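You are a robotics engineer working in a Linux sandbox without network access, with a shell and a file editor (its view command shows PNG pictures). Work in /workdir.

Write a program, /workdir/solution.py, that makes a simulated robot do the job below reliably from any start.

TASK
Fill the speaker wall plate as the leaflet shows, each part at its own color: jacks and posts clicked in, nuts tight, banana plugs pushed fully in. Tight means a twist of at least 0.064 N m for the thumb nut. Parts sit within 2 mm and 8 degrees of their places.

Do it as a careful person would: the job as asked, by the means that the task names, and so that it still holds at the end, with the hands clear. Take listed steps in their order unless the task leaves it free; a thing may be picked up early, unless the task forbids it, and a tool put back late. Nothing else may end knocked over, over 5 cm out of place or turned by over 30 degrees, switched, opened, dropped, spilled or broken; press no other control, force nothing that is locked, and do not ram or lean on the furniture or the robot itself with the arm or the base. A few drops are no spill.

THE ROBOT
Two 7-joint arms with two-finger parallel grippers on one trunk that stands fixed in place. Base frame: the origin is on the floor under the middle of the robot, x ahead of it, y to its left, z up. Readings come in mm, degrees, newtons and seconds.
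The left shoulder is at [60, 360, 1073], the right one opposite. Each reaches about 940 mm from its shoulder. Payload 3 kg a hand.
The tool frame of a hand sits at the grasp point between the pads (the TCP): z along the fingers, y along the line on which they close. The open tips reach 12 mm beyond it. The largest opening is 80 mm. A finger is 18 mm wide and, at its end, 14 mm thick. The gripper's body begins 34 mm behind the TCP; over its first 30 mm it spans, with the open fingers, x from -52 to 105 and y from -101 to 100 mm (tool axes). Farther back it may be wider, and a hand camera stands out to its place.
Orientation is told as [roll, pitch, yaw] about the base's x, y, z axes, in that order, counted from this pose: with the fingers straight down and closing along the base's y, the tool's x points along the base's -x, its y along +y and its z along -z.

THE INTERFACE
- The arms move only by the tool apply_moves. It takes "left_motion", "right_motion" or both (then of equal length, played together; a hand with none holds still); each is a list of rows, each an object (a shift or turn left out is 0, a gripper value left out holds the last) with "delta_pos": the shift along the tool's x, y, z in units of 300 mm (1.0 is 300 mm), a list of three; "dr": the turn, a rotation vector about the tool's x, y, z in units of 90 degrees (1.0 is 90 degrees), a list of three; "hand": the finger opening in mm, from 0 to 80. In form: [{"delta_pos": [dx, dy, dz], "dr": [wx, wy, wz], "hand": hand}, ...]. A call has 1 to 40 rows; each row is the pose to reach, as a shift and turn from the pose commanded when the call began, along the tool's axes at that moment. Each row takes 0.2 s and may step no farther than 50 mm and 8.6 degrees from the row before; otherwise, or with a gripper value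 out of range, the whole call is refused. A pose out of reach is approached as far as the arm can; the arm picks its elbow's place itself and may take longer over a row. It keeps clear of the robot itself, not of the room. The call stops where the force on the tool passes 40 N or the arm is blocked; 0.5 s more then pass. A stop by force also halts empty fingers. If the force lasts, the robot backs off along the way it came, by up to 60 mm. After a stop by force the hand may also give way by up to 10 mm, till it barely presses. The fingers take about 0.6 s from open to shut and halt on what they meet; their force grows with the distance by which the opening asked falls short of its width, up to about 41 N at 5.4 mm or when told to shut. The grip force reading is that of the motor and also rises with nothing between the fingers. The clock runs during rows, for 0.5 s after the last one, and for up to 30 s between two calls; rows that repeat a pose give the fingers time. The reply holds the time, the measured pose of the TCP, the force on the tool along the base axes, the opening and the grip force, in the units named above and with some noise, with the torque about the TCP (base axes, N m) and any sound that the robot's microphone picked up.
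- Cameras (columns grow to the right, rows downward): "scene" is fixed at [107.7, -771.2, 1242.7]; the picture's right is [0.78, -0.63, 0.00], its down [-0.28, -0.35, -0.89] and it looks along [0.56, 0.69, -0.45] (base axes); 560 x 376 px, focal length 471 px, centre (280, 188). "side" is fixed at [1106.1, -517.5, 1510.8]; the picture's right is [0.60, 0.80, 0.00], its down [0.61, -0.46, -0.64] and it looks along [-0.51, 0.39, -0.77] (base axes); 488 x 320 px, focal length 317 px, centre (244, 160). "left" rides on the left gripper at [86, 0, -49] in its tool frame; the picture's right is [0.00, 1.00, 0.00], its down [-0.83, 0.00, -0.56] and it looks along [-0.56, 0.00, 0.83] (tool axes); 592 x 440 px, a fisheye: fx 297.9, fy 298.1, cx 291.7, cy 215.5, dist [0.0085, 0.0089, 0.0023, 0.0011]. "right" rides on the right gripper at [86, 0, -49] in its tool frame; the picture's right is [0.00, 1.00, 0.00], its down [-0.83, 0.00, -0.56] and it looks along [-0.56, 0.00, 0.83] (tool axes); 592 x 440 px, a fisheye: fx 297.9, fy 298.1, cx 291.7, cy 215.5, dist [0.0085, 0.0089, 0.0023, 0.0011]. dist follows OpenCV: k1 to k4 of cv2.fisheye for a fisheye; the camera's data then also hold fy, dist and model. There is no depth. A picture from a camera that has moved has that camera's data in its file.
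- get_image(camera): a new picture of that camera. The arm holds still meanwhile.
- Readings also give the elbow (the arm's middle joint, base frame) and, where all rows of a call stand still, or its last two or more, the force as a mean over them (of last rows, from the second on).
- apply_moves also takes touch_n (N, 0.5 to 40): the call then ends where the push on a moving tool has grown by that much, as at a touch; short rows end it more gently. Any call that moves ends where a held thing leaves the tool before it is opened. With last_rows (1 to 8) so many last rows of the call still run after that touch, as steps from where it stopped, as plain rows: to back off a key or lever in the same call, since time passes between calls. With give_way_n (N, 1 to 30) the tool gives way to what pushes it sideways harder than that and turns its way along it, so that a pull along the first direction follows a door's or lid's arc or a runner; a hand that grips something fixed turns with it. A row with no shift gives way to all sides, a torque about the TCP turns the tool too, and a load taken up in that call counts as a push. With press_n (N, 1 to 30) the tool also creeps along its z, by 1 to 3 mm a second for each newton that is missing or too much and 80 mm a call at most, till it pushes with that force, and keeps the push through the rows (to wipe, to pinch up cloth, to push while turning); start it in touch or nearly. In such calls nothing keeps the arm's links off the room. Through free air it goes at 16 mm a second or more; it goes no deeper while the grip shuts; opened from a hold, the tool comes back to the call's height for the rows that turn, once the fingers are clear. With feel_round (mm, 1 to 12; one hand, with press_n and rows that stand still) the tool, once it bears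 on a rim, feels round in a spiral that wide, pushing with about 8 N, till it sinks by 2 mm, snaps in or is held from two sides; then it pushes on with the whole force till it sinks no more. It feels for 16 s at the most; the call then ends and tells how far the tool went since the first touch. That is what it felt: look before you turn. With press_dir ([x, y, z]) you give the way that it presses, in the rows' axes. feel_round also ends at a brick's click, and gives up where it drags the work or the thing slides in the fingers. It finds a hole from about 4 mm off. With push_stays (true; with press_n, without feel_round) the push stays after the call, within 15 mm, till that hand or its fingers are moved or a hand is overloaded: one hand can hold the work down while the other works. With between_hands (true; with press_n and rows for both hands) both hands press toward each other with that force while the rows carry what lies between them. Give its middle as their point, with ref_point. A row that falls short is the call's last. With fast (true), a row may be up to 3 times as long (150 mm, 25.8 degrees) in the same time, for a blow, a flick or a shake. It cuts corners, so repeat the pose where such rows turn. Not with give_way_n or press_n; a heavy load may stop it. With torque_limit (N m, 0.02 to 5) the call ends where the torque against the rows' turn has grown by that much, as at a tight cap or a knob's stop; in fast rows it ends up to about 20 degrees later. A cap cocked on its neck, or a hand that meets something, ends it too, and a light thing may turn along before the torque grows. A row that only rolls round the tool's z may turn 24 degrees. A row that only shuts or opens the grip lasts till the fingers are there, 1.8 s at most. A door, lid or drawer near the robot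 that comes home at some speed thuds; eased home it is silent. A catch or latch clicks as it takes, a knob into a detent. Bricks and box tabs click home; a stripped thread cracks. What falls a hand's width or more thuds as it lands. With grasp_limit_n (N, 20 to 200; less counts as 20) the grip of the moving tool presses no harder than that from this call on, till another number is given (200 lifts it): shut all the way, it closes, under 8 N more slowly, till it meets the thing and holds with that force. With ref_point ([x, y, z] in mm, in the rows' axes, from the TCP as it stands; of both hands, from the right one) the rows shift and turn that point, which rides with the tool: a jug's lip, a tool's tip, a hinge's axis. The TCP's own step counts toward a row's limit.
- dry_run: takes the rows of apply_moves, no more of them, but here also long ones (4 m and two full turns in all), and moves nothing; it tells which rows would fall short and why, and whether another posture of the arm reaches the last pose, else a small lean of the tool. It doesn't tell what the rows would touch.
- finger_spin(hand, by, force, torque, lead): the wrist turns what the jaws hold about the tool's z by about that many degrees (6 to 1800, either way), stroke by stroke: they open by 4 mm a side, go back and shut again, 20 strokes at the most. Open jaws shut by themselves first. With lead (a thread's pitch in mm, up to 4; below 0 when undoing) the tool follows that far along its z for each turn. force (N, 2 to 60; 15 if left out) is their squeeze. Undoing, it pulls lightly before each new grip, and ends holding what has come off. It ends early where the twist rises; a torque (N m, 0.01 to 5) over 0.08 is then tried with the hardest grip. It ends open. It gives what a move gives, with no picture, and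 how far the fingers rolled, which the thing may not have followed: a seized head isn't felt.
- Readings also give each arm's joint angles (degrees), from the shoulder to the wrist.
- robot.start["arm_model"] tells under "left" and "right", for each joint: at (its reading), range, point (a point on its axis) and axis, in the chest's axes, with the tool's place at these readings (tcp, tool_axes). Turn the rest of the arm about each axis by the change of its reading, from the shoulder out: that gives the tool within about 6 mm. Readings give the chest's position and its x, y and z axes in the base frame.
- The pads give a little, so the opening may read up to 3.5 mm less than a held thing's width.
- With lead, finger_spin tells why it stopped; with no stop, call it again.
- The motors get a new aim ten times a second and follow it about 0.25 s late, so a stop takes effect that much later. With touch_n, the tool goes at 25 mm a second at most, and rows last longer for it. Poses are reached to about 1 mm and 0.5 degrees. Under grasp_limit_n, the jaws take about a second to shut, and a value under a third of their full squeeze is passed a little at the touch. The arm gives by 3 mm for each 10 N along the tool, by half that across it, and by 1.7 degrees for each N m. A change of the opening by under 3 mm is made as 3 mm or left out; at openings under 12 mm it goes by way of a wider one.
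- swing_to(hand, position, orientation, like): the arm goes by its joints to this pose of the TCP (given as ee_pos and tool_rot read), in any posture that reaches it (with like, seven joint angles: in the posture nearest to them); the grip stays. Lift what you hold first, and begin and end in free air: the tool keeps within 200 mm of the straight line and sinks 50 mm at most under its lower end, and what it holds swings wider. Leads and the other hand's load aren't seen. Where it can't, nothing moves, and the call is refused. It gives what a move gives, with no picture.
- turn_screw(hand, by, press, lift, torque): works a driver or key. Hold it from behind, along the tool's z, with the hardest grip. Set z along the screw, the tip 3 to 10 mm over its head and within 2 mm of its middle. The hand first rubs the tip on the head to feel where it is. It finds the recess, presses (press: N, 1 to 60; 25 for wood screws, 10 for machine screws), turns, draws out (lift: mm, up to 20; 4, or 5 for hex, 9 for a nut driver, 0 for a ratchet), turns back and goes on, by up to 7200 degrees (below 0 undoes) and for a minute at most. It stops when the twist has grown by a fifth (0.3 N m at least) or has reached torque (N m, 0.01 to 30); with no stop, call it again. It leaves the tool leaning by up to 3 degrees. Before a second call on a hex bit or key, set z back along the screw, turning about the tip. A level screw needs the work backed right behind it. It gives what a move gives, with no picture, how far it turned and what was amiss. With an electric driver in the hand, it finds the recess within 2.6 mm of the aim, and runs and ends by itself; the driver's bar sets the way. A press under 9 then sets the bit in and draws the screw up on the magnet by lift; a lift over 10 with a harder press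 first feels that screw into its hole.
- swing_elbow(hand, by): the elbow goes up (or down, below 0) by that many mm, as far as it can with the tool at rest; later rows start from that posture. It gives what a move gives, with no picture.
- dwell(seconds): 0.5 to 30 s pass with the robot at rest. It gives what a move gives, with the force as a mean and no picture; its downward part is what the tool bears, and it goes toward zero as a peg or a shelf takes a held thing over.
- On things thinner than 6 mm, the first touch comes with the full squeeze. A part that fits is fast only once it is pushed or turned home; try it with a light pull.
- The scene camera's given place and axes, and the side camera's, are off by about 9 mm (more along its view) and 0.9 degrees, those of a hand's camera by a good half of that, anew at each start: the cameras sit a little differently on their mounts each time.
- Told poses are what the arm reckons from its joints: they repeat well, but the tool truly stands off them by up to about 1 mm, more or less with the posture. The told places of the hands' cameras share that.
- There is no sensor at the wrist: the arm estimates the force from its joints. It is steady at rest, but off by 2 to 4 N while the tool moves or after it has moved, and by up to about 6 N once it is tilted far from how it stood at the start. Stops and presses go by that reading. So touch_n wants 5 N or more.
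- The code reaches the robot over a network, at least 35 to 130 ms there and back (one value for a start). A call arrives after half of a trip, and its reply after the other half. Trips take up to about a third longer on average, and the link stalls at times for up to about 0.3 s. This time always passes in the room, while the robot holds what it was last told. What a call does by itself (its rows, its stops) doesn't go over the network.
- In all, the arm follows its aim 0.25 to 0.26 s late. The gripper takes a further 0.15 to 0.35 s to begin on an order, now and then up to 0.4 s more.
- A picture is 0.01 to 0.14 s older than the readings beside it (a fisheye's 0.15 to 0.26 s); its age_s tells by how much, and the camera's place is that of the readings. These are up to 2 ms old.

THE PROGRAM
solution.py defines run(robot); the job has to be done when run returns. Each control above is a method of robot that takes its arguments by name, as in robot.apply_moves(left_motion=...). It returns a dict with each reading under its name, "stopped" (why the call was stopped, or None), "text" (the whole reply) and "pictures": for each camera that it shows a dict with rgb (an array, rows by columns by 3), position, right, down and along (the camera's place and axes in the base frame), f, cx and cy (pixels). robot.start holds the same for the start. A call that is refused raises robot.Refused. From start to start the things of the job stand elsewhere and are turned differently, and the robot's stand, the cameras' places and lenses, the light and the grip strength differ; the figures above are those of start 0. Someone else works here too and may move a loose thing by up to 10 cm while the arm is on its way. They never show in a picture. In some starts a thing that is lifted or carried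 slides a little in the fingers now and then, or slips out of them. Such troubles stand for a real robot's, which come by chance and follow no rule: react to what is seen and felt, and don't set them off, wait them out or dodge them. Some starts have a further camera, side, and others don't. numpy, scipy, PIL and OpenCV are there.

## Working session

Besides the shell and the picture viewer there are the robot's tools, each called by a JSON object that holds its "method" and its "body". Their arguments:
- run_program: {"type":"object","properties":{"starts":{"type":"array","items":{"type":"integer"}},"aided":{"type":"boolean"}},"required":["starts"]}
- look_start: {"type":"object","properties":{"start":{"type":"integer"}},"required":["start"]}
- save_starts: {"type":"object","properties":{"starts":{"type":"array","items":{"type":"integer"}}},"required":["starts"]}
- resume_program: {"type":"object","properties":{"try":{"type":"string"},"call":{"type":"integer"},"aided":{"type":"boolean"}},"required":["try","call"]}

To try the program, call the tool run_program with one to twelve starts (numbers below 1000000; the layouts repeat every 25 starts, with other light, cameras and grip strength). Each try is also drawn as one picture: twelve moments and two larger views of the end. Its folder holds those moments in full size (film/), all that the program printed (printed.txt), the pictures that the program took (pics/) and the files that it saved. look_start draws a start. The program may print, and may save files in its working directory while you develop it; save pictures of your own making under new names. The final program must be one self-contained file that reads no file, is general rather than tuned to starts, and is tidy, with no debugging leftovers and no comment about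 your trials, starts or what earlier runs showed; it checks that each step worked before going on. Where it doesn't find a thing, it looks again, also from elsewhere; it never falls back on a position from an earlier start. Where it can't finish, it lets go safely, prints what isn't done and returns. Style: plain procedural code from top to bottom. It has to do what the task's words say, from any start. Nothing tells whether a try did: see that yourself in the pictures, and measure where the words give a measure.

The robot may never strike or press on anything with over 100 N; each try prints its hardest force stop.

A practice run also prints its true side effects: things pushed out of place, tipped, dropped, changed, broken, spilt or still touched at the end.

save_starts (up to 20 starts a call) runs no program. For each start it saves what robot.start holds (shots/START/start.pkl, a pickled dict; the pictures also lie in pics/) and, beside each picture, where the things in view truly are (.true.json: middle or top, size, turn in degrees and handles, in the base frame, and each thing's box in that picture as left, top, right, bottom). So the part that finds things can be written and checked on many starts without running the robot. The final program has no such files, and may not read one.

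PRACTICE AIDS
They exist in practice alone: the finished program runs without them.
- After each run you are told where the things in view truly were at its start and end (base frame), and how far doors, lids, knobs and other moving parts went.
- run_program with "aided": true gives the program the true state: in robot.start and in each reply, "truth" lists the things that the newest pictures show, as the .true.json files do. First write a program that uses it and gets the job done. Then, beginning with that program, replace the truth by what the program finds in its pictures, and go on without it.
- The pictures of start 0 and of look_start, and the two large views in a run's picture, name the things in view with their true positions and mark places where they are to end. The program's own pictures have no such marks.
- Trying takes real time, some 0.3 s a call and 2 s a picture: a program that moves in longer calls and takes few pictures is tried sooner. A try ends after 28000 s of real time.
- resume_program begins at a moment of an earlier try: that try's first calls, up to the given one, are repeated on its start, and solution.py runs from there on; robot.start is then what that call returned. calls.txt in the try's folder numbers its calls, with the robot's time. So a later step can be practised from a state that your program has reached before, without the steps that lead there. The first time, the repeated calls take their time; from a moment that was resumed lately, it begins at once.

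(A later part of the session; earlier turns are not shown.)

```bash
cd /workdir && cat src/10_base.py src/15_hand.py src/50_arms.py
```

```text
"""Fills a speaker wall plate: jacks, bushings, binding posts, thumb nuts, banana plugs.

Lengths are in mm, angles in degrees, forces in N. A pose is a point p and a matrix R
whose columns are the axes, both in the robot's base frame.
"""
import contextlib
import functools
import heapq
import itertools
import math
import re
from types import SimpleNamespace as Record

import cv2
import numpy as np
from scipy import ndimage
from scipy.optimize import least_squares
from scipy.spatial.transform import Rotation

# ------------------------------------------------------------------ geometry

X, Y, Z = np.eye(3)
EYE = np.eye(3)
DOWN = np.diag([-1.0, 1.0, -1.0])
norm = np.linalg.norm
cv2.setNumThreads(1)


def unit(v):
    return v / np.sqrt((v * v).sum(-1, keepdims=True) + 1e-24)


def cross(a, b):
    return a[..., [1, 2, 0]] * b[..., [2, 0, 1]] - a[..., [2, 0, 1]] * b[..., [1, 2, 0]]


def turn(vector):
    """The matrix of a rotation vector."""
    return cv2.Rodrigues(np.radians(vector, dtype=float))[0]


def turn_of(R):
    """The rotation vector of a matrix."""
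    return Rotation.from_matrix(R).as_rotvec(degrees=True)


def turn_between(R, other_R):
    return math.degrees(math.acos(max(-1, min(1, (np.vdot(R, other_R) - 1) / 2))))


def axes_from(x, z):
    z = unit(z)
    x = unit(x - z * (x @ z))
    return np.array([x, cross(z, x), z]).T


def heading(v):
    return math.degrees(math.atan2(v[1], v[0]))


def wrap(angle):
    return (angle + 180) % 360 - 180


def level(v):
    return v * [1, 1, 0]


def angle_between(a, b):
    return math.degrees(math.acos(max(-1, min(1, a @ b / math.sqrt((a @ a) * (b @ b))))))


# ------------------------------------------------------------------ the things of the job

OTHER, WHITE, BLACK, RED, GOLD, GREEN, PURPLE, BLUE, WOOD, LIT_WOOD, INK, HOLE, SHINE, TABLE = range(14)
NAMES = {WHITE: "white", BLACK: "black", RED: "red", GREEN: "green", PURPLE: "purple", BLUE: "blue"}


def box(z0, z1, half_x, half_y, colour=OTHER, x=0.0, y=0.0):
    return Record(round=False, colour=colour, centre=np.array([x, y, (z0 + z1) / 2]),
                  half=np.array([half_x, half_y, (z1 - z0) / 2]))


def rod(z0, z1, radius, colour=OTHER, x=0.0, y=0.0):
    solid = box(z0, z1, radius, radius, colour, x, y)
    solid.round = True
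    return solid


def body(solids, p, R):
    return Record(solids=solids, p=np.array(p, float), R=R)


# The kit, in its own frame: the origin is on the table under the middle of the plate.
PLATE_TOP = 44.5
JACK_HOLES = [(0, 0), (33, 0), (-33, 0)]
POST_HOLES = [(24, -52), (-24, -52), (24, 52), (-24, 52)]
PLATE = [box(38, PLATE_TOP, 57, 81.5, WHITE, 4)]
MARKS = ([rod(PLATE_TOP, PLATE_TOP + 0.02, 14.25, INK, x, y) for x, y in POST_HOLES]
         + [rod(PLATE_TOP, PLATE_TOP + 0.04, 12.05, WHITE, x, y) for x, y in POST_HOLES]
         + [box(PLATE_TOP, PLATE_TOP + 0.02, 6.9, 2.9, INK, x, y)
            for x, _ in JACK_HOLES for y in (-16, 16)])
OPENINGS = ([rod(PLATE_TOP, PLATE_TOP + 0.06, 7.1, HOLE, x, y) for x, y in POST_HOLES]
            + [box(PLATE_TOP, PLATE_TOP + 0.06, 8.3, 7.4, HOLE, x, y) for x, y in JACK_HOLES])
CRADLE = [box(0, 10, 66, 115, WOOD, 4), box(10, 38, 66, 14.5, WOOD, 4, 83.5), box(10, 38, 66, 14.5, WOOD, 4, -83.5)]
RACKS = {"bushing": box(0, 9, 16.3, 95, WOOD, -85.6, 250), "post": box(0, 19.3, 16.3, 95, WOOD, -10.4, 250),
         "jack": box(0, 11, 18.4, 75, WOOD, 64.3, 230), "plug": box(0, 19.3, 16.3, 95, WOOD, 24.4, -250)}
SLOTS = {"bushing": [(-85.6, 181 + 46 * i) for i in range(4)], "post": [(-10.6, 181 + 46 * i) for i in range(4)],
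         "jack": [(64.3, 182.5 + 47.5 * i) for i in range(3)], "plug": [(24.4, -181 - 46 * i) for i in range(4)]}
RACK_HOLES = ([rod(9, 9.06, 7.5, HOLE, *slot) for slot in SLOTS["bushing"]]
              + [rod(19.3, 19.36, 4.3, HOLE, *slot) for slot in SLOTS["post"]]
              + [box(11, 11.06, 9.3, 8.4, HOLE, *slot) for slot in SLOTS["jack"]])
RACK_TOPS = [box(2 * rack.half[2], 2 * rack.half[2] + 0.03, *rack.half[:2], LIT_WOOD, *rack.centre[:2])
             for rack in RACKS.values()]
FIXTURES = PLATE + CRADLE + list(RACKS.values())
KIT_BULK = FIXTURES + [box(0, PLATE_TOP, 57, 81.5, WHITE, 4)]  # no hand goes under the plate


def jack_shape(colour):
    solids = [box(-17, 0, 8.05, 7.1, colour), box(0, 7.9, 10.4, 9.1, colour)]
    if colour == BLUE:
        return solids + [box(7.9, 7.95, 3.7, 5.5, HOLE)]
    return solids + [rod(7.9, 16.2, 4.1, WHITE) if colour == GREEN else rod(7.9, 16, 3.6, GOLD)]


def post_shape(colour):
    return [rod(-21.6, 0, 3.4, GOLD), rod(0, 9.2, 8.6, colour), rod(9.2, 22.5, 3.8, GOLD), rod(22.5, 22.55, 2.2, HOLE)]


def bushing_shape(colour):
    return [rod(-6.2, 0, 6.2, colour), rod(0, 7.8, 10.65, colour), rod(7.8, 7.85, 3.9, HOLE)]


def nut_shape(colour):
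    return [rod(0, 15.8, 8.75, colour), rod(15.8, 16.5, 8.6, SHINE), rod(16.5, 16.55, 3.6, HOLE)]


def plug_shape(colour):
    return [rod(-19, 0, 2, GOLD), rod(0, 5, 5, GOLD), rod(5, 32, 6.2, colour)]


# The kinds of parts, in the leaflet's order. A part's origin lies on its axis, at the shoulder on which
# it rests when it is home, and z points to its top.
#   tilts: how it can rest on the table.     in_rack: the origin's height when it stands in its rack.
#   neck, waist: fingers hold it above the neck to put it in, and below the waist to hand it over.
#   seat: the origin's height over the plate when it is home. Counted from there, it meets its opening
#   at entry, is safely in at inside, and slides down to rest without force.
KINDS = {
    "jack": Record(shape=jack_shape, tilts=(0, 84, 180), in_rack=17.2, neck=2.8, waist=-1,
                   seat=0, entry=17.5, inside=9, rest=6.3),
    "bushing": Record(shape=bushing_shape, tilts=(0, 56, 90, 180), in_rack=9, neck=1.5, waist=-0.5,
                      seat=0, entry=6.2, inside=3.5, rest=0),
    "post": Record(shape=post_shape, tilts=(90,), in_rack=22, neck=11.3, waist=9,
                   seat=8.4, entry=22, inside=15, rest=2),
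    "nut": Record(shape=nut_shape, tilts=(0, 90, 180), in_rack=None, neck=7, waist=6,
                  seat=17.9, entry=13.5, inside=7, rest=3),
    "plug": Record(shape=plug_shape, tilts=(90,), in_rack=20, neck=17, waist=15,
                   seat=35, entry=19, inside=10, rest=0),
}


def skin(solid, spacing):
    """Points all over a solid's surface."""
    steps = [np.linspace(-1, 1, 2 * math.ceil(half / spacing) + 1) for half in solid.half]
    points = np.array([point for point in itertools.product(*steps) if max(map(abs, point)) == 1])
    if solid.round:
        points[:, :2] = unit(points[:, :2]) * np.abs(points[:, :2]).max(1, keepdims=True)
    return solid.centre + points * solid.half


@functools.lru_cache(None)
def model_of(kind, colour):
    solids = KINDS[kind].shape(colour)
    return Record(kind=kind, colour=colour, solids=solids, skin=np.vstack([skin(solid, 2) for solid in solids]))


def part_at(kind, colour, p, R):
    return placed(model_of(kind, colour), p, R)


def placed(thing, p, R):
    return Record(**{**vars(thing), "p": np.array(p, float), "R": R})


def carried(thing, p, R):
    """A thing whose pose is given in the frame p, R, with its pose in the base frame."""
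    return placed(thing, p + R @ thing.p, R @ thing.R)


def relative(thing, p, R):
    """A thing with its pose in the frame p, R."""
    return placed(thing, (thing.p - p) @ R, R.T @ thing.R)


def overhang(solids, up):
    """How far the solids reach below their origin, given the way up in their frame."""
    return max(solid.half[2] * abs(up[2]) - solid.centre @ up
               + (solid.half[0] * norm(up[:2]) if solid.round else solid.half[:2] @ np.abs(up[:2]))
               for solid in solids)


def middle_of(part):
    """The middle of the part's widest solid."""
    return part.p + part.R @ max(part.solids, key=lambda solid: solid.half.prod()).centre


def distance_to(thing, points):
    """How far each point is from the thing; below 0 inside it."""
    local = (points - thing.p) @ thing.R
    nearest = np.full(len(points), np.inf)
    for solid in thing.solids:
        offset = np.abs(local - solid.centre)
        if solid.round:
            offset[:, :2] = np.hypot(offset[:, 0], offset[:, 1])[:, None] * [1, 0] - [0, 1e3]
        beyond = offset - solid.half
        nearest = np.minimum(nearest, norm(np.maximum(beyond, 0), axis=1) + np.minimum(beyond.max(1), 0))
    return nearest


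# ------------------------------------------------------------------ the hand's shape

TIP = 12.3  # how far the finger tips reach beyond the tool point
PAD = 9  # half the width of a finger
WRIST = 207  # how far the wrist lies behind the tool point
PALM = [box(-115, -35, 26, 101), box(-84, -44, 13, 17, x=-40), box(-85, -44, 18, 14, x=95),
        box(-125, -80, 35, 14, x=60), rod(-260, -105, 48), rod(-290, -150, 62, x=-30)]
FINGER = [box(-6.5, TIP, PAD, 7, y=7), box(-20, -6.5, 10, 10, y=12), box(-35, -20, 10.5, 13, y=18)]
PALM_POINTS = np.vstack([skin(solid, 13 if solid.half.max() < 110 and not solid.round else 30) for solid in PALM])
FINGER_POINTS = np.vstack([skin(solid, spacing) for solid, spacing in zip(FINGER, (3.5, 7, 7))])


def hand_shape(opening):
    return PALM + [Record(**{**vars(solid), "centre": (solid.centre + opening / 2 * Y) * [1, side, 1]})
                   for solid in FINGER for side in (1, -1)]


def clearance(p, R, opening, things, floor):
    """How much room the hand has to spare in this pose, among the things and over the floor."""
    finger = FINGER_POINTS + opening / 2 * Y
    room = np.inf
    for points, needed in ((np.vstack([finger, finger * [1, -1, 1]]), 0.8), (PALM_POINTS, 4)):
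        points = points @ R.T + p
        low, high = points.min(0) - 50, points.max(0) + 50
        gaps = [distance_to(thing, points).min() for thing in things
                if not hasattr(thing, "kind") or ((thing.p > low) & (thing.p < high)).all()]
        room = min(room, min(gaps, default=np.inf) - needed)
        if points[:, 2].min() < floor + needed:
            return -math.inf
    return room


# ------------------------------------------------------------------ moving the arms

CRUISE = 180  # the tool point's height over the table on its way
LOWEST_CARRY = 45  # a carried part stays this high over the table,
HEADROOM = 14  # and this far from all else
LONGEST_STRETCH = 717
WIDEST_TWIST = 175
STIFFNESS = 2.0  # N for each mm that the aim lies beyond a blocked tool


class Setback(Exception):
    """A step did not work out. The message tells what was seen or felt."""


def take_readings(job, reply):
    job.sounds += re.findall("snap|pop", reply["text"].partition("heard")[2])
    for arm in job.arms:
        if arm.name + "_ee_pos" in reply:
            arm.p = np.array(reply[arm.name + "_ee_pos"], float)
            arm.R = Rotation.from_euler("xyz", reply[arm.name + "_tool_rot"], degrees=True).as_matrix() @ DOWN
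            arm.opening = reply[arm.name + "_opening"]
            arm.joints = reply[arm.name + "_joint angles"]
            arm.force = np.array(reply[arm.name + "_contact_force"], float)
            arm.torque = np.array(reply[arm.name + "_torque"], float)
    job.reply = reply if "clock" in reply and "left_ee_pos" in reply else job.reply  #D


def call(job, control, **arguments):
    reply = getattr(job.robot, control)(**arguments)
    job.calls += 1  #D
    take_readings(job, reply)
    return reply


def middle_twist(arm):
    """The middle of the range through which the wrist can twist."""
    return -math.copysign(45, arm.shoulder[1])


def twist_of(arm, p, R):
    """How far the wrist has to twist for this pose."""
    twist = heading((R[1, 1] - R[0, 0], -R[1, 0] - R[0, 1])) - heading(p - WRIST * R[:, 2] - arm.shoulder)
    return wrap(twist - middle_twist(arm)) + middle_twist(arm)


def attitude(arm, p, R):
    """The tool's lean from the vertical, and its yaw as the wrist gets to it."""
    lean = unit(cross(-Z, R[:, 2])) * angle_between(-Z, R[:, 2])
    return lean, heading(p - WRIST * R[:, 2] - arm.shoulder) + twist_of(arm, p, R)


def oriented(yaw, lean=(0, 0, 0)):
    return turn(lean) @ turn(yaw * Z) @ DOWN


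def stretch(arm, p, R):
    """How far the arm is stretched out in this pose."""
    wrist = p - WRIST * R[:, 2] - arm.shoulder
    along = wrist @ R[:, 2]
    return math.hypot(math.sqrt(max(0, wrist @ wrist - along ** 2)) - 88, along)


def strain(arm, p, R):
    """How awkward the pose, and the way down to it, is for the arm; infinite beyond its reach."""
    longest = max(stretch(arm, p, R), stretch(arm, p + 140 * Z, R))
    twist = twist_of(arm, p, R)
    wound = abs(twist - middle_twist(arm))
    if longest > LONGEST_STRETCH or wound > WIDEST_TWIST:
        return math.inf
    return (0.12 * max(0, longest - 680) + 2 * max(0, longest - 708)
            + 0.015 * abs(twist) + 0.05 * max(0, wound - 125) + 0.5 * max(0, wound - 148))


def glide(arm, start, end, step=45.0):
    """Poses from start to end, turning the way round that the wrist can."""
    (lean, yaw), (last_lean, last_yaw) = attitude(arm, *start), attitude(arm, *end)
    count = math.ceil(max(norm(end[0] - start[0]) / step, (norm(last_lean - lean) + abs(last_yaw - yaw)) / 8, 0.1))
    return [(start[0] + (end[0] - start[0]) * t, oriented(yaw + (last_yaw - yaw) * t, lean + (last_lean - lean) * t))
            for t in np.arange(1, count + 1) / count]


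def rows_for(arm, path, opening=None):
    p0, R0 = arm.aim
    rows, last = [], np.zeros(3)
    for p, R in path:
        spin = turn_of(R0.T @ R)
        last = spin * (1 - 360 / norm(spin)) if norm(spin - last) > 180 else spin
        rows.append({"delta_pos": ((p - p0) @ R0 / 300).tolist(), "dr": (last / 90).tolist()})
        if opening is not None:
            rows[-1]["hand"] = float(np.clip(opening, 0, 80))
    return rows


def play(job, arm, path, opening=None, **limits):
    """Sends the tool through the poses. Tells whether it was stopped on the way."""
    for first in range(0, len(path), 30):
        piece = path[first:first + 30]
        reply = call(job, "apply_moves", **{arm.name + "_motion": rows_for(arm, piece, opening)}, **limits)
        note_move(job, arm, piece, opening, limits)  #D
        arm.parked = False
        if reply["stopped"] or "press_n" in limits or "out of reach" in reply["text"]:
            nearest = min([arm.aim, *piece], key=lambda pose: norm(pose[0] - arm.p))[1]
            arm.aim = arm.p, nearest if turn_between(nearest, arm.R) < 1.2 else arm.R
            return True
        arm.aim = piece[-1]
    return False


def fly(job, arm, corners, opening=None, step=45.0):
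    """Moves the tool through free air by way of the corners, and checks that it arrives."""
    path = []
    for start, end in zip([arm.aim, *corners], corners):
        if norm(end[0] - start[0]) > 0.5 or turn_between(end[1], start[1]) > 0.5 or end is corners[-1]:
            path += glide(arm, start, end, step) + [end]
    stopped = play(job, arm, path, opening)
    p, R = arm.aim
    off, askew = arm.p - p, turn_of(arm.R @ R.T)
    arrived = not stopped and norm(off) < 5 and norm(askew) < 2.5
    trust = 0.5 if arrived else 1
    arm.aim = p + trust * off, turn(trust * askew) @ R
    if not arrived:
        check_hold(job, arm)
        job.tangled = True
        raise Setback(f"the {arm.name} arm did not get to {np.round(corners[-1][0])}")


def obstacles(job):
    return [job.kit, *job.bulky, *job.fitted, *job.loose]


def passes(job, arm, p, R):
    """Whether the hand and the part in it are well clear of everything in this pose."""
    part = carried(arm.held, p, R)
    points = part.skin[::5] @ part.R.T + part.p
    return (points[:, 2].min() > job.kit.p[2] + LOWEST_CARRY
            and all(distance_to(thing, points).min() > HEADROOM for thing in obstacles(job))
            and clearance(p, R, arm.opening, obstacles(job), job.kit.p[2] + LOWEST_CARRY) > HEADROOM)


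def route(job, arm, p, R):
    """The corners of a way to the pose that leads over everything and keeps in front of the leaflet.

    A part is carried no higher than it has to be.
    """
    def raised(point):
        return point + max(0, job.kit.p[2] + height - point[2]) * Z

    def in_front(point):
        return raised(point) - max(0, (point - job.kit.p) @ job.kit.R[:, 0] - 120) * job.kit.R[:, 0]

    p0, R0 = arm.aim
    if norm(level(p - p0)) < 25 and turn_between(R, R0) < 30:
        return [(p, R)]
    for height in range(70 if arm.held else CRUISE, CRUISE + 1, 10):
        way = [(raised(p0), R0), (in_front(p0), R0), (in_front(p), R), (raised(p), R)]
        if height == CRUISE or all(passes(job, arm, *pose) for start, end in zip(way, way[1:])
                                   for pose in glide(arm, start, end, 15)):
            return way + [(p, R)]


def travel(job, arm, p, R, opening=None):
    fly(job, arm, route(job, arm, p, R), opening, step=25 if arm.held else 45)


def can_play(job, arm, path):
    reply = job.robot.dry_run(**{arm.name + "_motion": rows_for(arm, path)})
    job.calls += 1  #D
    if "would fall short" in reply["text"]: note(job, "dry", reply["text"][:300], np.round(arm.joints))  #D
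    return "would fall short" not in reply["text"]


def can_travel(job, arm, p, R):
    """Whether the arm gets to the pose, once the other one is out of its way."""
    park(job, other(job, arm))
    corners = route(job, arm, p, R)
    return can_play(job, arm, [pose for start, end in zip([arm.aim, *corners], corners)
                               for pose in glide(arm, start, end, 200)[::-4][::-1]])


def home_in(job, arm, p, R):
    """Brings the tool to a pose close by, and corrects what the joints' friction leaves."""
    for higher in (1.5, 1, 0.5, 0):
        fly(job, arm, [(p + higher * Z, R)], step=20)
        if norm(level(arm.p - p)) < 0.4:
            break


def shift(job, arm, offset, step=20.0, opening=None, **limits):
    """Moves the tool by an offset. Tells whether it was stopped."""
    p, R = arm.aim
    return play(job, arm, glide(arm, arm.aim, (p + offset, R), step), opening, **limits)


def touch_down(job, arm, bottom, expected=-math.inf, force=6):
    """Lowers the tool till it touches, or to the height bottom. Tells whether it touched.

    The force reading jumps at times, so a touch above the expected height has to be felt twice.
    """
    last = math.inf
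    for _ in range(4):
        if not shift(job, arm, (bottom - arm.aim[0][2]) * Z, 1.5, touch_n=force):
            return False
        if arm.p[2] < expected or last - arm.p[2] < 0.8:
            break
        last = arm.p[2]
    return True


def grip(job, arm, opening, force=200):
    play(job, arm, [arm.aim], opening, grasp_limit_n=force)


def giving(arm, p, R, depth):
    """The aim that makes a tool which is blocked at p, R push straight down, depth times the arm's stiffness."""
    outward = unit(level(p - arm.shoulder))
    return p - depth * (Z + 0.3 * outward), turn(0.05 * depth * cross(Z, outward)) @ R


def push(job, arm, way, force):
    """Pushes straight down with this force on something that may yield by way, then lets up."""
    p, R = arm.aim
    full = force / STIFFNESS
    path = [giving(arm, p - max(0, depth - full) * Z, R, min(depth, full))
            for depth in np.arange(1.5, way + full + 1.5, 1.5)]
    if not play(job, arm, path + path[-1:], touch_n=force + 4):
        play(job, arm, glide(arm, arm.aim, (arm.p, R), 5))


def waiting_place(job, arm):
    """Where the arm waits: to one side, or over the table while it holds a part."""
    side, (x, y, z) = np.sign(arm.shoulder[1]), job.kit.p
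    return np.array([max(x - 130, 450), y + 150 * side, z + 230] if arm.held else [380, 490 * side, z + 260])


def swing(job, arm):
    """Takes the arm by its joints, high over the table, to its waiting place and into its plain posture."""
    p = waiting_place(job, arm)
    inward = -np.sign(arm.shoulder[1]) * heading(p - arm.shoulder)
    plain = {"like": [inward, -25, 0, 150, 0, 55, inward]}
    for posture in (plain, {}) if arm.p[2] > job.kit.p[2] + 120 else ():
        with contextlib.suppress(job.robot.Refused):
            call(job, "swing_to", hand=arm.name, position=p.tolist(), orientation=[0, 0, 0], **posture)
            break
    note(job, "swung", arm.name, np.round(arm.joints), np.round(arm.p))  #D
    arm.aim = arm.p, arm.R
    if norm(arm.p - p) > 20:
        raise Setback(f"the {arm.name} arm cannot get out of the way")


def park(job, arm):
    if not arm.parked:
        try:
            travel(job, arm, waiting_place(job, arm), oriented(0))
        except Setback:
            swing(job, arm)
        arm.parked = not arm.held


def straighten(job, arm):
    """Brings the arm back into its plain posture if its elbow or its forearm has wandered off."""
    if abs(arm.joints[2]) > (30 if arm.parked else 50) or abs(arm.joints[4]) > (60 if arm.parked else 120):
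        park(job, arm)
        swing(job, arm)


def untangle(job):
    """Brings both arms into their plain posture, an empty one first."""
    for arm in sorted(job.arms, key=lambda arm: arm.held is not None):
        park(job, arm)
        swing(job, arm)
    job.tangled = False


def other(job, arm):
    return next(each for each in job.arms if each is not arm)


def check_hold(job, arm):
    """Notices a part that has slipped out of the fingers, or has got into another hold between them."""
    held = arm.held
    if held and abs(arm.opening - held.width) > 3:
        call(job, "dwell", seconds=1.0)
        if arm.opening < 3:
            arm.held, job.stale = None, True
            job.loose.append(carried(held, arm.p, arm.R))
            raise Setback(f"the {held.kind} is no longer between the fingers")
        held.width = arm.opening
        if held.then != "move":
            held.then = "move"
            raise Setback(f"the {held.kind} has shifted between the fingers")
```

```bash
cd /workdir && cat src/55_survey.py src/60_plan.py
```

```text
# ------------------------------------------------------------------ looking over the bench

# Places for the tool, in the kit's frame: x, y, height and the wrist's twist.
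PLATE_STATIONS = [(0, 0, 190, 0), (10, 0, 170, 70), (10, 0, 170, -70), (25, 0, 125, 0)]
BENCH_STATIONS = {
    "right": [(-130, -20, 150, 0), (-130, -190, 150, 0), (-130, -350, 150, 0), (-10, -350, 150, 0),
              (-10, -190, 150, 0), (100, -190, 160, -30), (100, -340, 160, 20), (110, -20, 160, -20)],
    "left": [(-130, 140, 150, 0), (-130, 300, 150, 0), (-20, 310, 150, 0), (-10, 170, 150, 0),
             (100, 130, 160, 30), (110, 300, 160, 0), (115, 230, 190, 40)],
}
BENCH = np.array([[-300, -435], [290, 400]])


def hand_body(arm):
    return body(hand_shape(arm.opening), arm.p, arm.R)


def look(job, arm):
    picture = call(job, "get_image", camera=arm.name)["pictures"][arm.name]
    view = tint(view_of(picture, arm.correction), arm.light)
    view.arm, view.screens = arm, [hand_body(each) for each in job.arms if each is arm or not each.parked]
    note_view(job, arm, picture, view)  #D
    return view


def visit(job, arm, station, opening=0):
    """Takes the arm as near to a station as it gets without strain."""
    p = job.kit.p + job.kit.R @ station[:3]
    R = oriented(heading(p - arm.shoulder) + station[3])
    while stretch(arm, p, R) > 695:
        p = p - 5 * unit(level(p - arm.shoulder))
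    park(job, other(job, arm))
    straighten(job, arm)
    fly(job, arm, [(p, R)] if arm.aim[0][2] > job.kit.p[2] + 115 else route(job, arm, p, R), opening)


def find_plate(job):
    """Finds the plate roughly: in the first pictures, else with the hands' cameras from other places."""
    patterns = {yaw: plate_pattern(yaw, 3) for yaw in range(-24, 25, 6)}
    views = [view_of(picture) for picture in job.robot.start["pictures"].values()]
    left, right = job.arms
    for arm, x, y in ((right, 450, -250), (left, 450, 250), (right, 600, -150), (left, 600, 150), (None, 0, 0)):
        score, p, yaw = max((match_plate(view, 600 * X, 450, range(680, 801, 12), patterns, 3) for view in views),
                            key=lambda match: match[0])
        note(job, "plate", score, p, yaw)  #D
        if score > 0.55:
            job.kit = body(KIT_BULK, p, turn(yaw * Z))
            return
        if arm:
            fly(job, arm, [(np.array([x, y, 1080.0]), oriented(0))], 0)
            views = [look(job, arm)]
    raise Setback("the plate is not to be seen")


def sight_plate(job, view):
    """The pose of the plate's marks in a close view, or None."""
    yaw = heading(job.kit.R[:, 0])
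    patterns = {yaw + off: plate_pattern(yaw + off, 1.5) for off in (-4, 0, 4)}
    score, p, yaw = match_plate(view, job.kit.p, 75 if job.table is None else 24,
                                job.kit.p[2] + np.arange(-42, 43, 6) * (1 if job.table is None else 0.3), patterns, 1.5)
    if score < 0.4:
        return None
    marks = fit_marks(view, body([], p, turn(yaw * Z)), screens=job.fitted)
    note(job, "sight", score, marks.match, marks.p)  #D
    return marks if marks.match > 0.55 else None


def feel_table(job, arm):
    """The table's height, from a touch on the plate between two of its holes."""
    p = job.kit.p + job.kit.R @ [0, -52, PLATE_TOP + TIP]
    travel(job, arm, p + 16 * Z, job.kit.R @ DOWN, 0)
    if not touch_down(job, arm, p[2] - 14):
        raise Setback("the fingers did not meet the plate")
    height = arm.p[2] - TIP - PLATE_TOP
    shift(job, arm, 30 * Z)
    return height


def read_colours(views, kit):
    """Which colour goes into which hole, by the marks printed beside the holes."""
    def shade(points):
        points = kit.p + (points + PLATE_TOP * Z) @ kit.R.T
        rgb = [sample(view.rgb, project(view, points[None]))[0][in_sight(view, points)] / view.arm.light[:3]
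               for view in views]
        return chroma(np.vstack(rgb)).mean(0)

    ring = 13.1 * np.array([turn(angle * Z) @ X for angle in range(0, 360, 10)])
    redness = [shade(ring + [x, y, 0]) @ [1, -0.5, -0.5] for x, y in POST_HOLES]
    shades = [shade(np.array([[x + dx, y + dy, 0] for dx in (-4, 0, 4) for dy in (-16, 16)])) for x, y in JACK_HOLES]
    hues = {GREEN: [-1, 1.6, -0.6], PURPLE: [0.4, -1.5, 1.1], BLUE: [-1.4, 0, 1.4]}
    jacks = max(itertools.permutations(hues), key=lambda order: sum(s @ hues[c] for s, c in zip(shades, order)))
    return jacks, [RED if red > np.median(redness) else BLACK for red in redness]


def measure_plate(job):
    """Looks at the plate from all sides with both hands, to place it and to correct their cameras."""
    sightings = []
    for arm in job.arms[::-1]:
        for station in PLATE_STATIONS:
            if station is PLATE_STATIONS[-1] and job.table is None and sightings:
                job.table = feel_table(job, arm)
            visit(job, arm, station)
            view = look(job, arm)
            marks = sight_plate(job, view)
            if marks:
                sightings.append((arm.name, view, marks))
                job.kit, corrections = calibrate(sightings, job.table)
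        views = [corrected(view, corrections[name]) for name, view, _ in sightings if name == arm.name]
        if len(views) < 2 or job.table is None:
            raise Setback(f"the {arm.name} camera did not make out the plate")
        arm.light = np.median([balance(view, job.kit) for view in views], 0)
    for arm in job.arms:
        arm.correction = corrections[arm.name]
        note(job, "calibrated", arm.name, job.kit.p, heading(job.kit.R[:, 0]), arm.correction, arm.light)  #D
    return [tint(corrected(view, view.arm.correction), view.arm.light) for _, view, _ in sightings]


def scenery(job, without=None, near=None):
    """Everything on the table, or of the parts only those near a place."""
    parts = [part for part in job.fitted + job.loose
             if part is not without and (near is None or norm(part.p - near) < 110)]
    return [body(FIXTURES + MARKS + OPENINGS + RACK_HOLES + RACK_TOPS, job.kit.p, job.kit.R), *job.bulky, *parts]


def wanted(job):
    return sorted({(goal.kind, goal.colour) for goal in job.goals})


def survey(job, views=()):
    """Looks over the whole bench, each time from other places, and lists the loose parts anew."""
    views = list(views)
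    aside = job.chance.uniform(-1, 1, 4) * [20, 45, 10, 35] - [20, 0, 0, 0] if job.surveys or job.doubt else 0
    for arm in job.arms:
        for station in BENCH_STATIONS[arm.name] + ([] if views[:1] and not job.surveys else PLATE_STATIONS[1:2]):
            visit(job, arm, np.add(station, aside))
            views.append(look(job, arm))
    job.edges, job.bulky = surroundings(views, job.kit)
    wider = 100 if job.surveys else 0
    low, high = np.maximum(job.edges[0] - 5, BENCH[0] - wider), np.minimum(job.edges[1] + 5, BENCH[1])
    job.loose = []
    job.loose = detect(views, job.kit, scenery(job), low, high, wanted(job))
    job.surveys, job.stale = job.surveys + 1, False
    note_parts(job, "survey", job.loose)  #D


def find_again(job, part, views):
    """The part as close views show it. If it is not where it was, the list of loose parts is put right."""
    middle = ((middle_of(part) - job.kit.p) @ job.kit.R)[:2]
    job.loose = [each for each in job.loose if each is not part]
    for half, kinds in ((16, [(part.kind, part.colour)]), (125, wanted(job))):
        found = [each for each in detect(views, job.kit, scenery(job, near=part.p), middle - half, middle + half, kinds)
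                 if each.share + each.match > 0.65
                 and all(distance_to(known, middle_of(each)[None])[0] > 4 for known in job.loose + job.fitted)]
        note_parts(job, "again", found)  #D
        job.loose += found
        if found and half < 20:
            return found[0]
    raise Setback(f"the {part.kind} is not where it was")


# ------------------------------------------------------------------ planning grasps

STEEPEST_FIT = 21  # how far the tool may lean while it puts a part in
DETOUR = 32  # the cost of laying a part down on the way, in the scale on which holds are compared


def pad_reach(R, direction):
    """How far the pads of a tool so turned reach beyond the tool point in this direction."""
    x, _, z = direction @ R
    return PAD * abs(x) + max(TIP * z, -6.5 * z)


def skew_of(part, R):
    """How far the tool's closing line is from being square to the part."""
    closing = np.abs(R[:, 1] @ part.R)
    return math.degrees(math.acos(min(1, max(closing[:2]) if part.kind == "jack" else norm(closing[:2]))))


def tool_turns(job, part):
    """The ways to turn the tool over a part, each with its skew."""
    axis = part.R[:, 2]
    standing = abs(axis[2]) > 0.9
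    facing = heading(part.R[:, 0] if standing and (part.kind == "jack" or axis[2] ** 2 > 0.99) else axis)
    rolls = (0, -10, 10) if standing and part.kind != "jack" and not is_racked(job.kit, part) else (0,)
    for swing, lean, roll in itertools.product(range(0, 360, 15 if standing else 10), range(-40, 41, 8), rolls):
        R = turn((facing + swing) * Z) @ turn(lean * Y) @ turn(roll * X) @ DOWN
        yield R, skew_of(part, R)


def lowest(R, floor):
    """How low the tool point may be over the floor."""
    return floor + 2.2 + pad_reach(R, -Z) + 29 * abs(R[2, 1])


def square_holds(job, part, floor):
    """Holds across the part's axis: the style, how ill it suits the part, and the tool's pose.

    By the "top", the part can be put in or stood up. By the "foot", it can be handed over.
    """
    kind, axis = KINDS[part.kind], part.R[:, 2]
    for R, across in tool_turns(job, part):
        slant = angle_between(-R[:, 2], axis)
        if slant < 45 and across < (6 if part.kind == "jack" else 18):
            style, p = "top", part.p + axis * (kind.neck + pad_reach(R, -axis))
        elif slant > 78 and across < 7 and R[:, 0] @ axis < 0.1:
            style, p = "foot", part.p + axis * (kind.waist - pad_reach(R, axis))
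        else:
            continue
        yield style, across, p + max(0, lowest(R, floor) - p[2]) * Z, R


def rough_hold(part, floor, R, across, aside, higher):
    """A hold in which a part can only be laid down elsewhere."""
    p = level(middle_of(part) + aside * unit(level(R[:, 0]))) + (lowest(R, floor) + higher) * Z
    return "anyhow", min(across, 90 - across) + abs(aside) + higher, p, R


def rough_holds(job, part, floor):
    heights = (0, 5, 9.8) if part.kind == "jack" else (0,)
    for R, across in tool_turns(job, part) if abs(part.R[2, 2]) < 0.9 else ():
        for aside, higher in itertools.product((0, -3.5, 3.5, -7, 7, -12, 12), heights):
            yield rough_hold(part, floor, R, across, aside, higher)


def odd_holds(job, part, floor):
    """Rough holds drawn at random, for a part so hemmed in that the others find no room."""
    for yaw, lean, roll, aside, higher in job.chance.uniform([0, -45, -15, -22, 0], [360, 45, 15, 22, 9], (9000, 5)):
        R = turn(yaw * Z) @ turn(lean * Y) @ turn(roll * X) @ DOWN
        yield rough_hold(part, floor, R, skew_of(part, R), aside, higher)


def between_pads(part, p, R):
    """The tool point that centres the fingers on the part, its width there, and the width to pass over."""
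    x, y, z = ((part.skin @ part.R.T + part.p - p) @ R).T
    gripped = (np.abs(x) < PAD - 0.5) & (z < TIP - 2)
    if gripped.sum() < 12:
        return None
    middle = (y[gripped].max() + y[gripped].min()) / 2
    passed = (np.abs(x) < PAD + 1.5) & (z < TIP + 0.9)
    return p + middle * R[:, 1], np.ptp(y[gripped]), 2 * np.abs(y[passed] - middle).max()


def placings(arm, held, p, R, yaws):
    """The tool's poses that bring the held part to p, R or turned by one of the yaws; the easiest first."""
    options = []
    for yaw in yaws:
        tool = turn(yaw * Z) @ R @ held.R.T
        options.append(Record(p=p - tool @ held.p, R=tool, yaw=yaw, cost=strain(arm, p - tool @ held.p, tool)))
    return sorted((option for option in options if option.cost < math.inf), key=lambda option: option.cost)


def seatings(job, arm, held, seat):
    return placings(arm, held, seat, job.kit.R, (0, 180) if held.kind == "jack" else range(0, 360, 20))


def seat_of(kit, goal):
    return kit.p + kit.R @ [*goal.hole, PLATE_TOP + KINDS[goal.kind].seat]


def open_goals(job, part):
    return [goal for goal in job.goals if (goal.kind, goal.colour) == (part.kind, part.colour)]


def fitting_cost(job, arm, held):
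    """How hard it is for the arm to put the part, held so, into one of its holes."""
    return min((option.cost for goal in open_goals(job, held)
                for option in seatings(job, arm, held, seat_of(job.kit, goal))[:1]), default=math.inf)


def in_hand(part, p, R, wide=False):
    """The part's pose in the tool's frame once the pads have squared it. A wide jack is held across its long side."""
    held = relative(part, p, R)
    axis = unit(held.R[:, 2] * [1, 0, 1])
    return placed(held, held.p * [1, 0, 1], axes_from(Y if wide else cross(Y, axis), axis))


def sequel(job, arm, part, style, p, R, known):
    """What can follow on this hold: "fit", "hand over" or "move", and how much work that is."""
    kind = KINDS[part.kind]
    if style == "top":
        wide = part.kind == "jack" and abs(R[:, 1] @ part.R[:, 0]) > 0.7
        held = in_hand(part, p, R, wide)
        slant = angle_between(-Z, held.R[:, 2])
        key = arm.name, wide, round(held.R[0, 2], 1)
        if key not in known:
            known[key] = fitting_cost(job, arm, held) if slant < STEEPEST_FIT else math.inf
        if known[key] < math.inf:
            return "fit", known[key] + 0.45 * slant + wide
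        if 0 not in kind.tilts:
            return "move", math.inf
        if held.R[0, 2] > -0.5:  # it can be stood up without the hand's camera meeting the table
            return "move", 25 + 0.1 * slant
    if style == "foot":
        taker = other(job, arm)
        if taker.name not in known:
            known[taker.name] = fitting_cost(job, taker, placed(part, (kind.neck + TIP) * Z, DOWN))
        if known[taker.name] < math.inf:
            return "hand over", 10 + known[taker.name]
    return "move", DETOUR


def options_for(job, part, arms, holds):
    """The holds on a part that the arms can reach, each with its cost if nothing is in the way."""
    under = ground(job.kit, middle_of(part))
    on_kit = part.p[2] - overhang(part.solids, part.R[2]) > job.kit.p[2] + under - 3
    known = {}
    for style, skew, p, R in holds(job, part, job.kit.p[2] + under * on_kit):
        for arm in arms:
            cost = strain(arm, p, R)
            if cost < math.inf:
                then, work = sequel(job, arm, part, style, p, R, known)
                cost += work + 0.5 * skew + 0.1 * angle_between(-Z, R[:, 2]) + job.doubt * job.chance.random()
                cost += 200 * max(0, 0.8 - part.share - part.match) + 0.01 * turn_between(R, arm.R)
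                yield Record(arm=arm, part=part, style=style, then=then, p=p, R=R, cost=cost, opening=None)


def with_room(job, option, least):
    """The option with the opening that suits the room around the part, and the cost of a tight fit; or None."""
    centred = between_pads(option.part, option.p, option.R)
    if not centred or centred[2] > 70:
        return None
    p, width, passed = centred
    things = [job.kit] + [part for part in job.fitted + job.loose if part is not option.part]
    fits = []
    for margin, cost in ((2, 6), (3.5, 2), (6, 0)):
        room = clearance(p, option.R, passed + 2 * margin, things, job.kit.p[2])
        if room < least:
            break
        fits.append((cost + 2.5 * max(0, 2.5 - room) + 6 * max(0, -room), passed + 2 * margin))
    if not fits:
        return None
    cost, opening = min(fits)
    room = min(clearance(p + higher * Z, option.R, opening, job.bulky, 0) for higher in (0, 50, 140))
    if room < -14:
        return None
    cost += option.cost + 0.5 * max(0, 8 - room) + 4 * max(0, -room)
    if option.style == "anyhow":
        cost += 15 * np.clip(passed - width - 0.7, 0, 5)  # the pads meet the part with their rims
    cost += 12 * sum(norm(p - tried.p) < 3 and turn_between(option.R, tried.R) < 15 for tried in job.failures)
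    return Record(**{**vars(option), "p": p, "width": width, "opening": opening, "cost": cost, "room": room})


def ranked_options(job, parts, arms):
    """The ways in which one of the arms has room to take one of the parts, the easiest first."""
    queue, numbers = [], itertools.count()
    for holds, dearest, least_room in ((square_holds, DETOUR, 0), (rough_holds, 2 * DETOUR, 0), (odd_holds, math.inf, -7)):
        queue += [(option.cost, next(numbers), option) for part in parts
                  for option in options_for(job, part, arms, holds)]
        heapq.heapify(queue)
        while queue and queue[0][0] < dearest:
            option = heapq.heappop(queue)[2]
            if option.opening:
                yield option
            elif option := with_room(job, option, least_room):
                heapq.heappush(queue, (option.cost, next(numbers), option))


def first_in_reach(job, options):
    """The first of the options whose pose its arm gets to, or None. Skips the like of those that it doesn't."""
    refused = []
    for option in options:
        if all(option.arm is not each.arm or turn_between(option.R, each.R) > 12 or norm(option.p - each.p) > 8
               for each in refused):
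            if can_travel(job, option.arm, option.p, option.R):
                return option
            refused.append(option)
        if len(refused) > 60:
            break
    return None


def free_spots(job):
    """Places on the bare table in front of the kit that both arms reach; those with room and far from the edge first."""
    grid = level_grid(job.kit.p + job.kit.R @ [-140, 30, 0], 60, 240, 12, job.kit.R).reshape(-1, 3)
    local = (grid - job.kit.p) @ job.kit.R
    room = np.min([distance_to(thing, grid + 5 * Z) for thing in scenery(job)]
                  + [(local[:, 0] - job.edges[0][0]) / 1.8], 0)
    reach = np.array([max(stretch(arm, point, DOWN) for arm in job.arms) for point in grid])
    merit = np.minimum(room, 60) - 0.5 * np.maximum(reach - 670, 0) - 0.01 * reach
    return grid[np.argsort(-merit - job.doubt * job.chance.random(len(grid)))]
```

```bash
cd /workdir && cat src/70_handle.py
```

```text
# ------------------------------------------------------------------ taking parts up and laying them down

def lift(job, arm, height, opening=None):
    fly(job, arm, [(arm.aim[0] + height * Z, arm.aim[1])], opening, step=15)


def reach_for(job, arm, p, step=4.0):
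    """Moves the open fingers around a part. They stop at a touch, and then go back."""
    start = arm.aim
    if shift(job, arm, p - start[0], step, touch_n=8) and norm(arm.p - p) > 1.5:
        short = norm(arm.p - p)
        fly(job, arm, [start])
        raise Setback(f"the {arm.name} hand met something {short:.0f} mm before its aim")


def close_on(job, arm, part, style, width, then):
    """Shuts the fingers, first gently, and checks that they hold something of this width."""
    opened = arm.opening
    grip(job, arm, 0, 20)
    found = arm.opening
    if found < 5 or abs(found - width) > (8 if style == "anyhow" else 3.3):
        grip(job, arm, opened)
        raise Setback(f"the fingers closed to {found:.0f} mm on a {part.kind} of {width:.0f} mm")
    if style == "anyhow":
        arm.held = relative(part, arm.p, arm.R)
    else:
        grip(job, arm, 0)
        arm.held = in_hand(part, arm.p, arm.R, part.kind == "jack" and found > (18.8 if style == "top" else 15.4))
    vars(arm.held).update(style=style, width=arm.opening, then=then, lay=arm.R @ arm.held.R)


def let_go(job, arm):
    grip(job, arm, arm.opening + 8)
    arm.held = None


def take(job, parts):
    """Picks up whichever of the parts is easiest to get at, after a close look at it."""
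    option = first_in_reach(job, ranked_options(job, parts, job.arms))
    note_option(job, option)  #D
    if not option:
        job.stale = True
        raise Setback(f"there is no way to take hold of the {parts[0].kind}")
    arm, views = option.arm, []
    for height in (135, 65):
        travel(job, arm, option.p + height * Z, option.R, option.opening)
        views.append(look(job, arm))
    part = find_again(job, option.part, views)
    option = first_in_reach(job, ranked_options(job, [part], [arm]))
    note_option(job, option)  #D
    if not option:
        raise Setback(f"the {arm.name} hand finds no hold on the {part.kind}")
    travel(job, arm, option.p + 30 * Z, option.R, option.opening)
    job.failures.append(option)
    reach_for(job, arm, option.p)
    close_on(job, arm, part, option.style, option.width, option.then)
    job.failures.pop()
    job.loose = [each for each in job.loose if each is not part]
    lift(job, arm, 45)
    check_hold(job, arm)


def sight_held(job, holder, view):
    """Corrects the held part's pose in the fingers by a view of it."""
    check_hold(job, holder)
    sideways = 0.4 if view.arm is holder else 0.8
    part = carried(holder.held, holder.p, holder.R)
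    fits = [settle(placed(part, part.p + slide * holder.R[:, 2], part.R), [view], (0.4, sideways, 0.6, 0.2, 1.3, 0.2),
                   (6, 4, 3, 2, 1.5), frame=holder.R) for slide in (0, 2.5, 5)]
    seen = max(fits, key=lambda fit: fit.match - np.abs((fit.p - part.p) @ holder.R) @ [0.06, 0, 0.02])
    note(job, "fits", [(round(fit.match, 2), np.round((fit.p - part.p) @ holder.R, 1)) for fit in fits])  #D
    note_held(job, holder, view, seen)  #D
    holder.held = relative(seen, holder.p, holder.R)


def hand_over(job, giver):
    """Shows the held part's top to the other hand, which takes it from there."""
    taker, kind = other(job, giver), KINDS[giver.held.kind]
    slant = angle_between(-Z, giver.held.R[:, 2])
    side, rise = np.sign(taker.shoulder[1]) * Y, math.radians(90 - slant / 2)
    up = side * math.cos(rise) + Z * math.sin(rise)
    tallest = max([job.kit.p[2] + 55] + [part.p[2] + overhang(part.solids, -Z) for part in job.fitted])
    place = np.array([max(job.kit.p[0] - 130, 400), 0, tallest + 40 + 0.7 * max(0, slant - 90)])
    park(job, taker)
    straighten(job, taker)
    travel(job, giver, place, axes_from(-up, up * [1, 1, -1]))
    part = carried(giver.held, giver.p, giver.R)
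    width = 2 * max(solid.half[1] for solid in part.solids if solid.centre[2] + solid.half[2] > kind.neck)
    roomy_place = np.array([max(place[0], 540), 130 * side[1], job.kit.p[2] + 200])  # for the wrist to lean over
    travel(job, taker, roomy_place, oriented(0), width + 14)
    fly(job, taker, [(p, axes_from(-X, -up)) for p in (roomy_place, part.p + (kind.neck + TIP + 55) * up)])
    sight_held(job, giver, look(job, taker))
    part = carried(giver.held, giver.p, giver.R)
    up = part.R[:, 2]
    p, R = part.p + (kind.neck + TIP) * up, axes_from(-X, -up)
    fly(job, taker, [(p + 20 * up, R)])
    try:
        reach_for(job, taker, p, 3)
        close_on(job, taker, part, "top", width, "fit")
    except Setback:
        fly(job, taker, [(p + 55 * up, R)])
        raise
    let_go(job, giver)
    fly(job, giver, [(giver.aim[0] - 55 * giver.aim[1][:, 2], giver.aim[1])], step=20)
    park(job, giver)
    check_hold(job, taker)
    note(job, "handed", np.round(taker.joints))  #D


def resting_places(job, held):
    """Where and how the held part can be left, the best first: its origin, its axes and the yaws to choose from."""
    any_yaw = range(0, 360, 20)
    ways, places = [], []
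    if held.style == "top":
        ways.append((EYE, any_yaw))
        if 0 not in KINDS[held.kind].tilts:
            places = [(p, EYE, any_yaw) for p in rack_places(job.kit, held.kind)
                      if all(norm(part.p - p) > 25 for part in job.loose)]
    if abs(held.lay[2, 2]) < 0.9:
        ways.append((held.lay, np.arange(-30, 31, 15) - heading(held.lay[:, 2])))
    spots = free_spots(job)[:60]
    return places + [(spot + overhang(held.solids, R[2]) * Z, R, yaws)
                     for R, yaws in ways + [(held.lay, any_yaw)] for spot in spots]


def set_down(job, arm):
    """Leaves the held part where there is room to take it up in a better way."""
    held = arm.held
    options = (option for p, R, yaws in resting_places(job, held) for option in placings(arm, held, p, R, yaws)[:3]
               if clearance(option.p + 2 * Z, option.R, arm.opening + 8, obstacles(job), job.kit.p[2]) > 0
               and can_travel(job, arm, option.p, option.R))
    option = next(options, None)
    if not option:
        raise Setback(f"there is no room to set the {held.kind} down")
    travel(job, arm, option.p + 25 * Z, option.R)
    check_hold(job, arm)
    part = carried(held, option.p, option.R)
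    if is_racked(job.kit, part):
        if lower_into(job, arm, part.p, part.R, 19, 10) > 10:
            raise Setback(f"the {held.kind} does not go into its rack")
    else:
        touch_down(job, arm, option.p[2] - 7, option.p[2] + 3)
    part = carried(held, arm.p, arm.R)
    part.share = part.match = 1
    let_go(job, arm)
    job.loose.append(part)
    lift(job, arm, 45)
```

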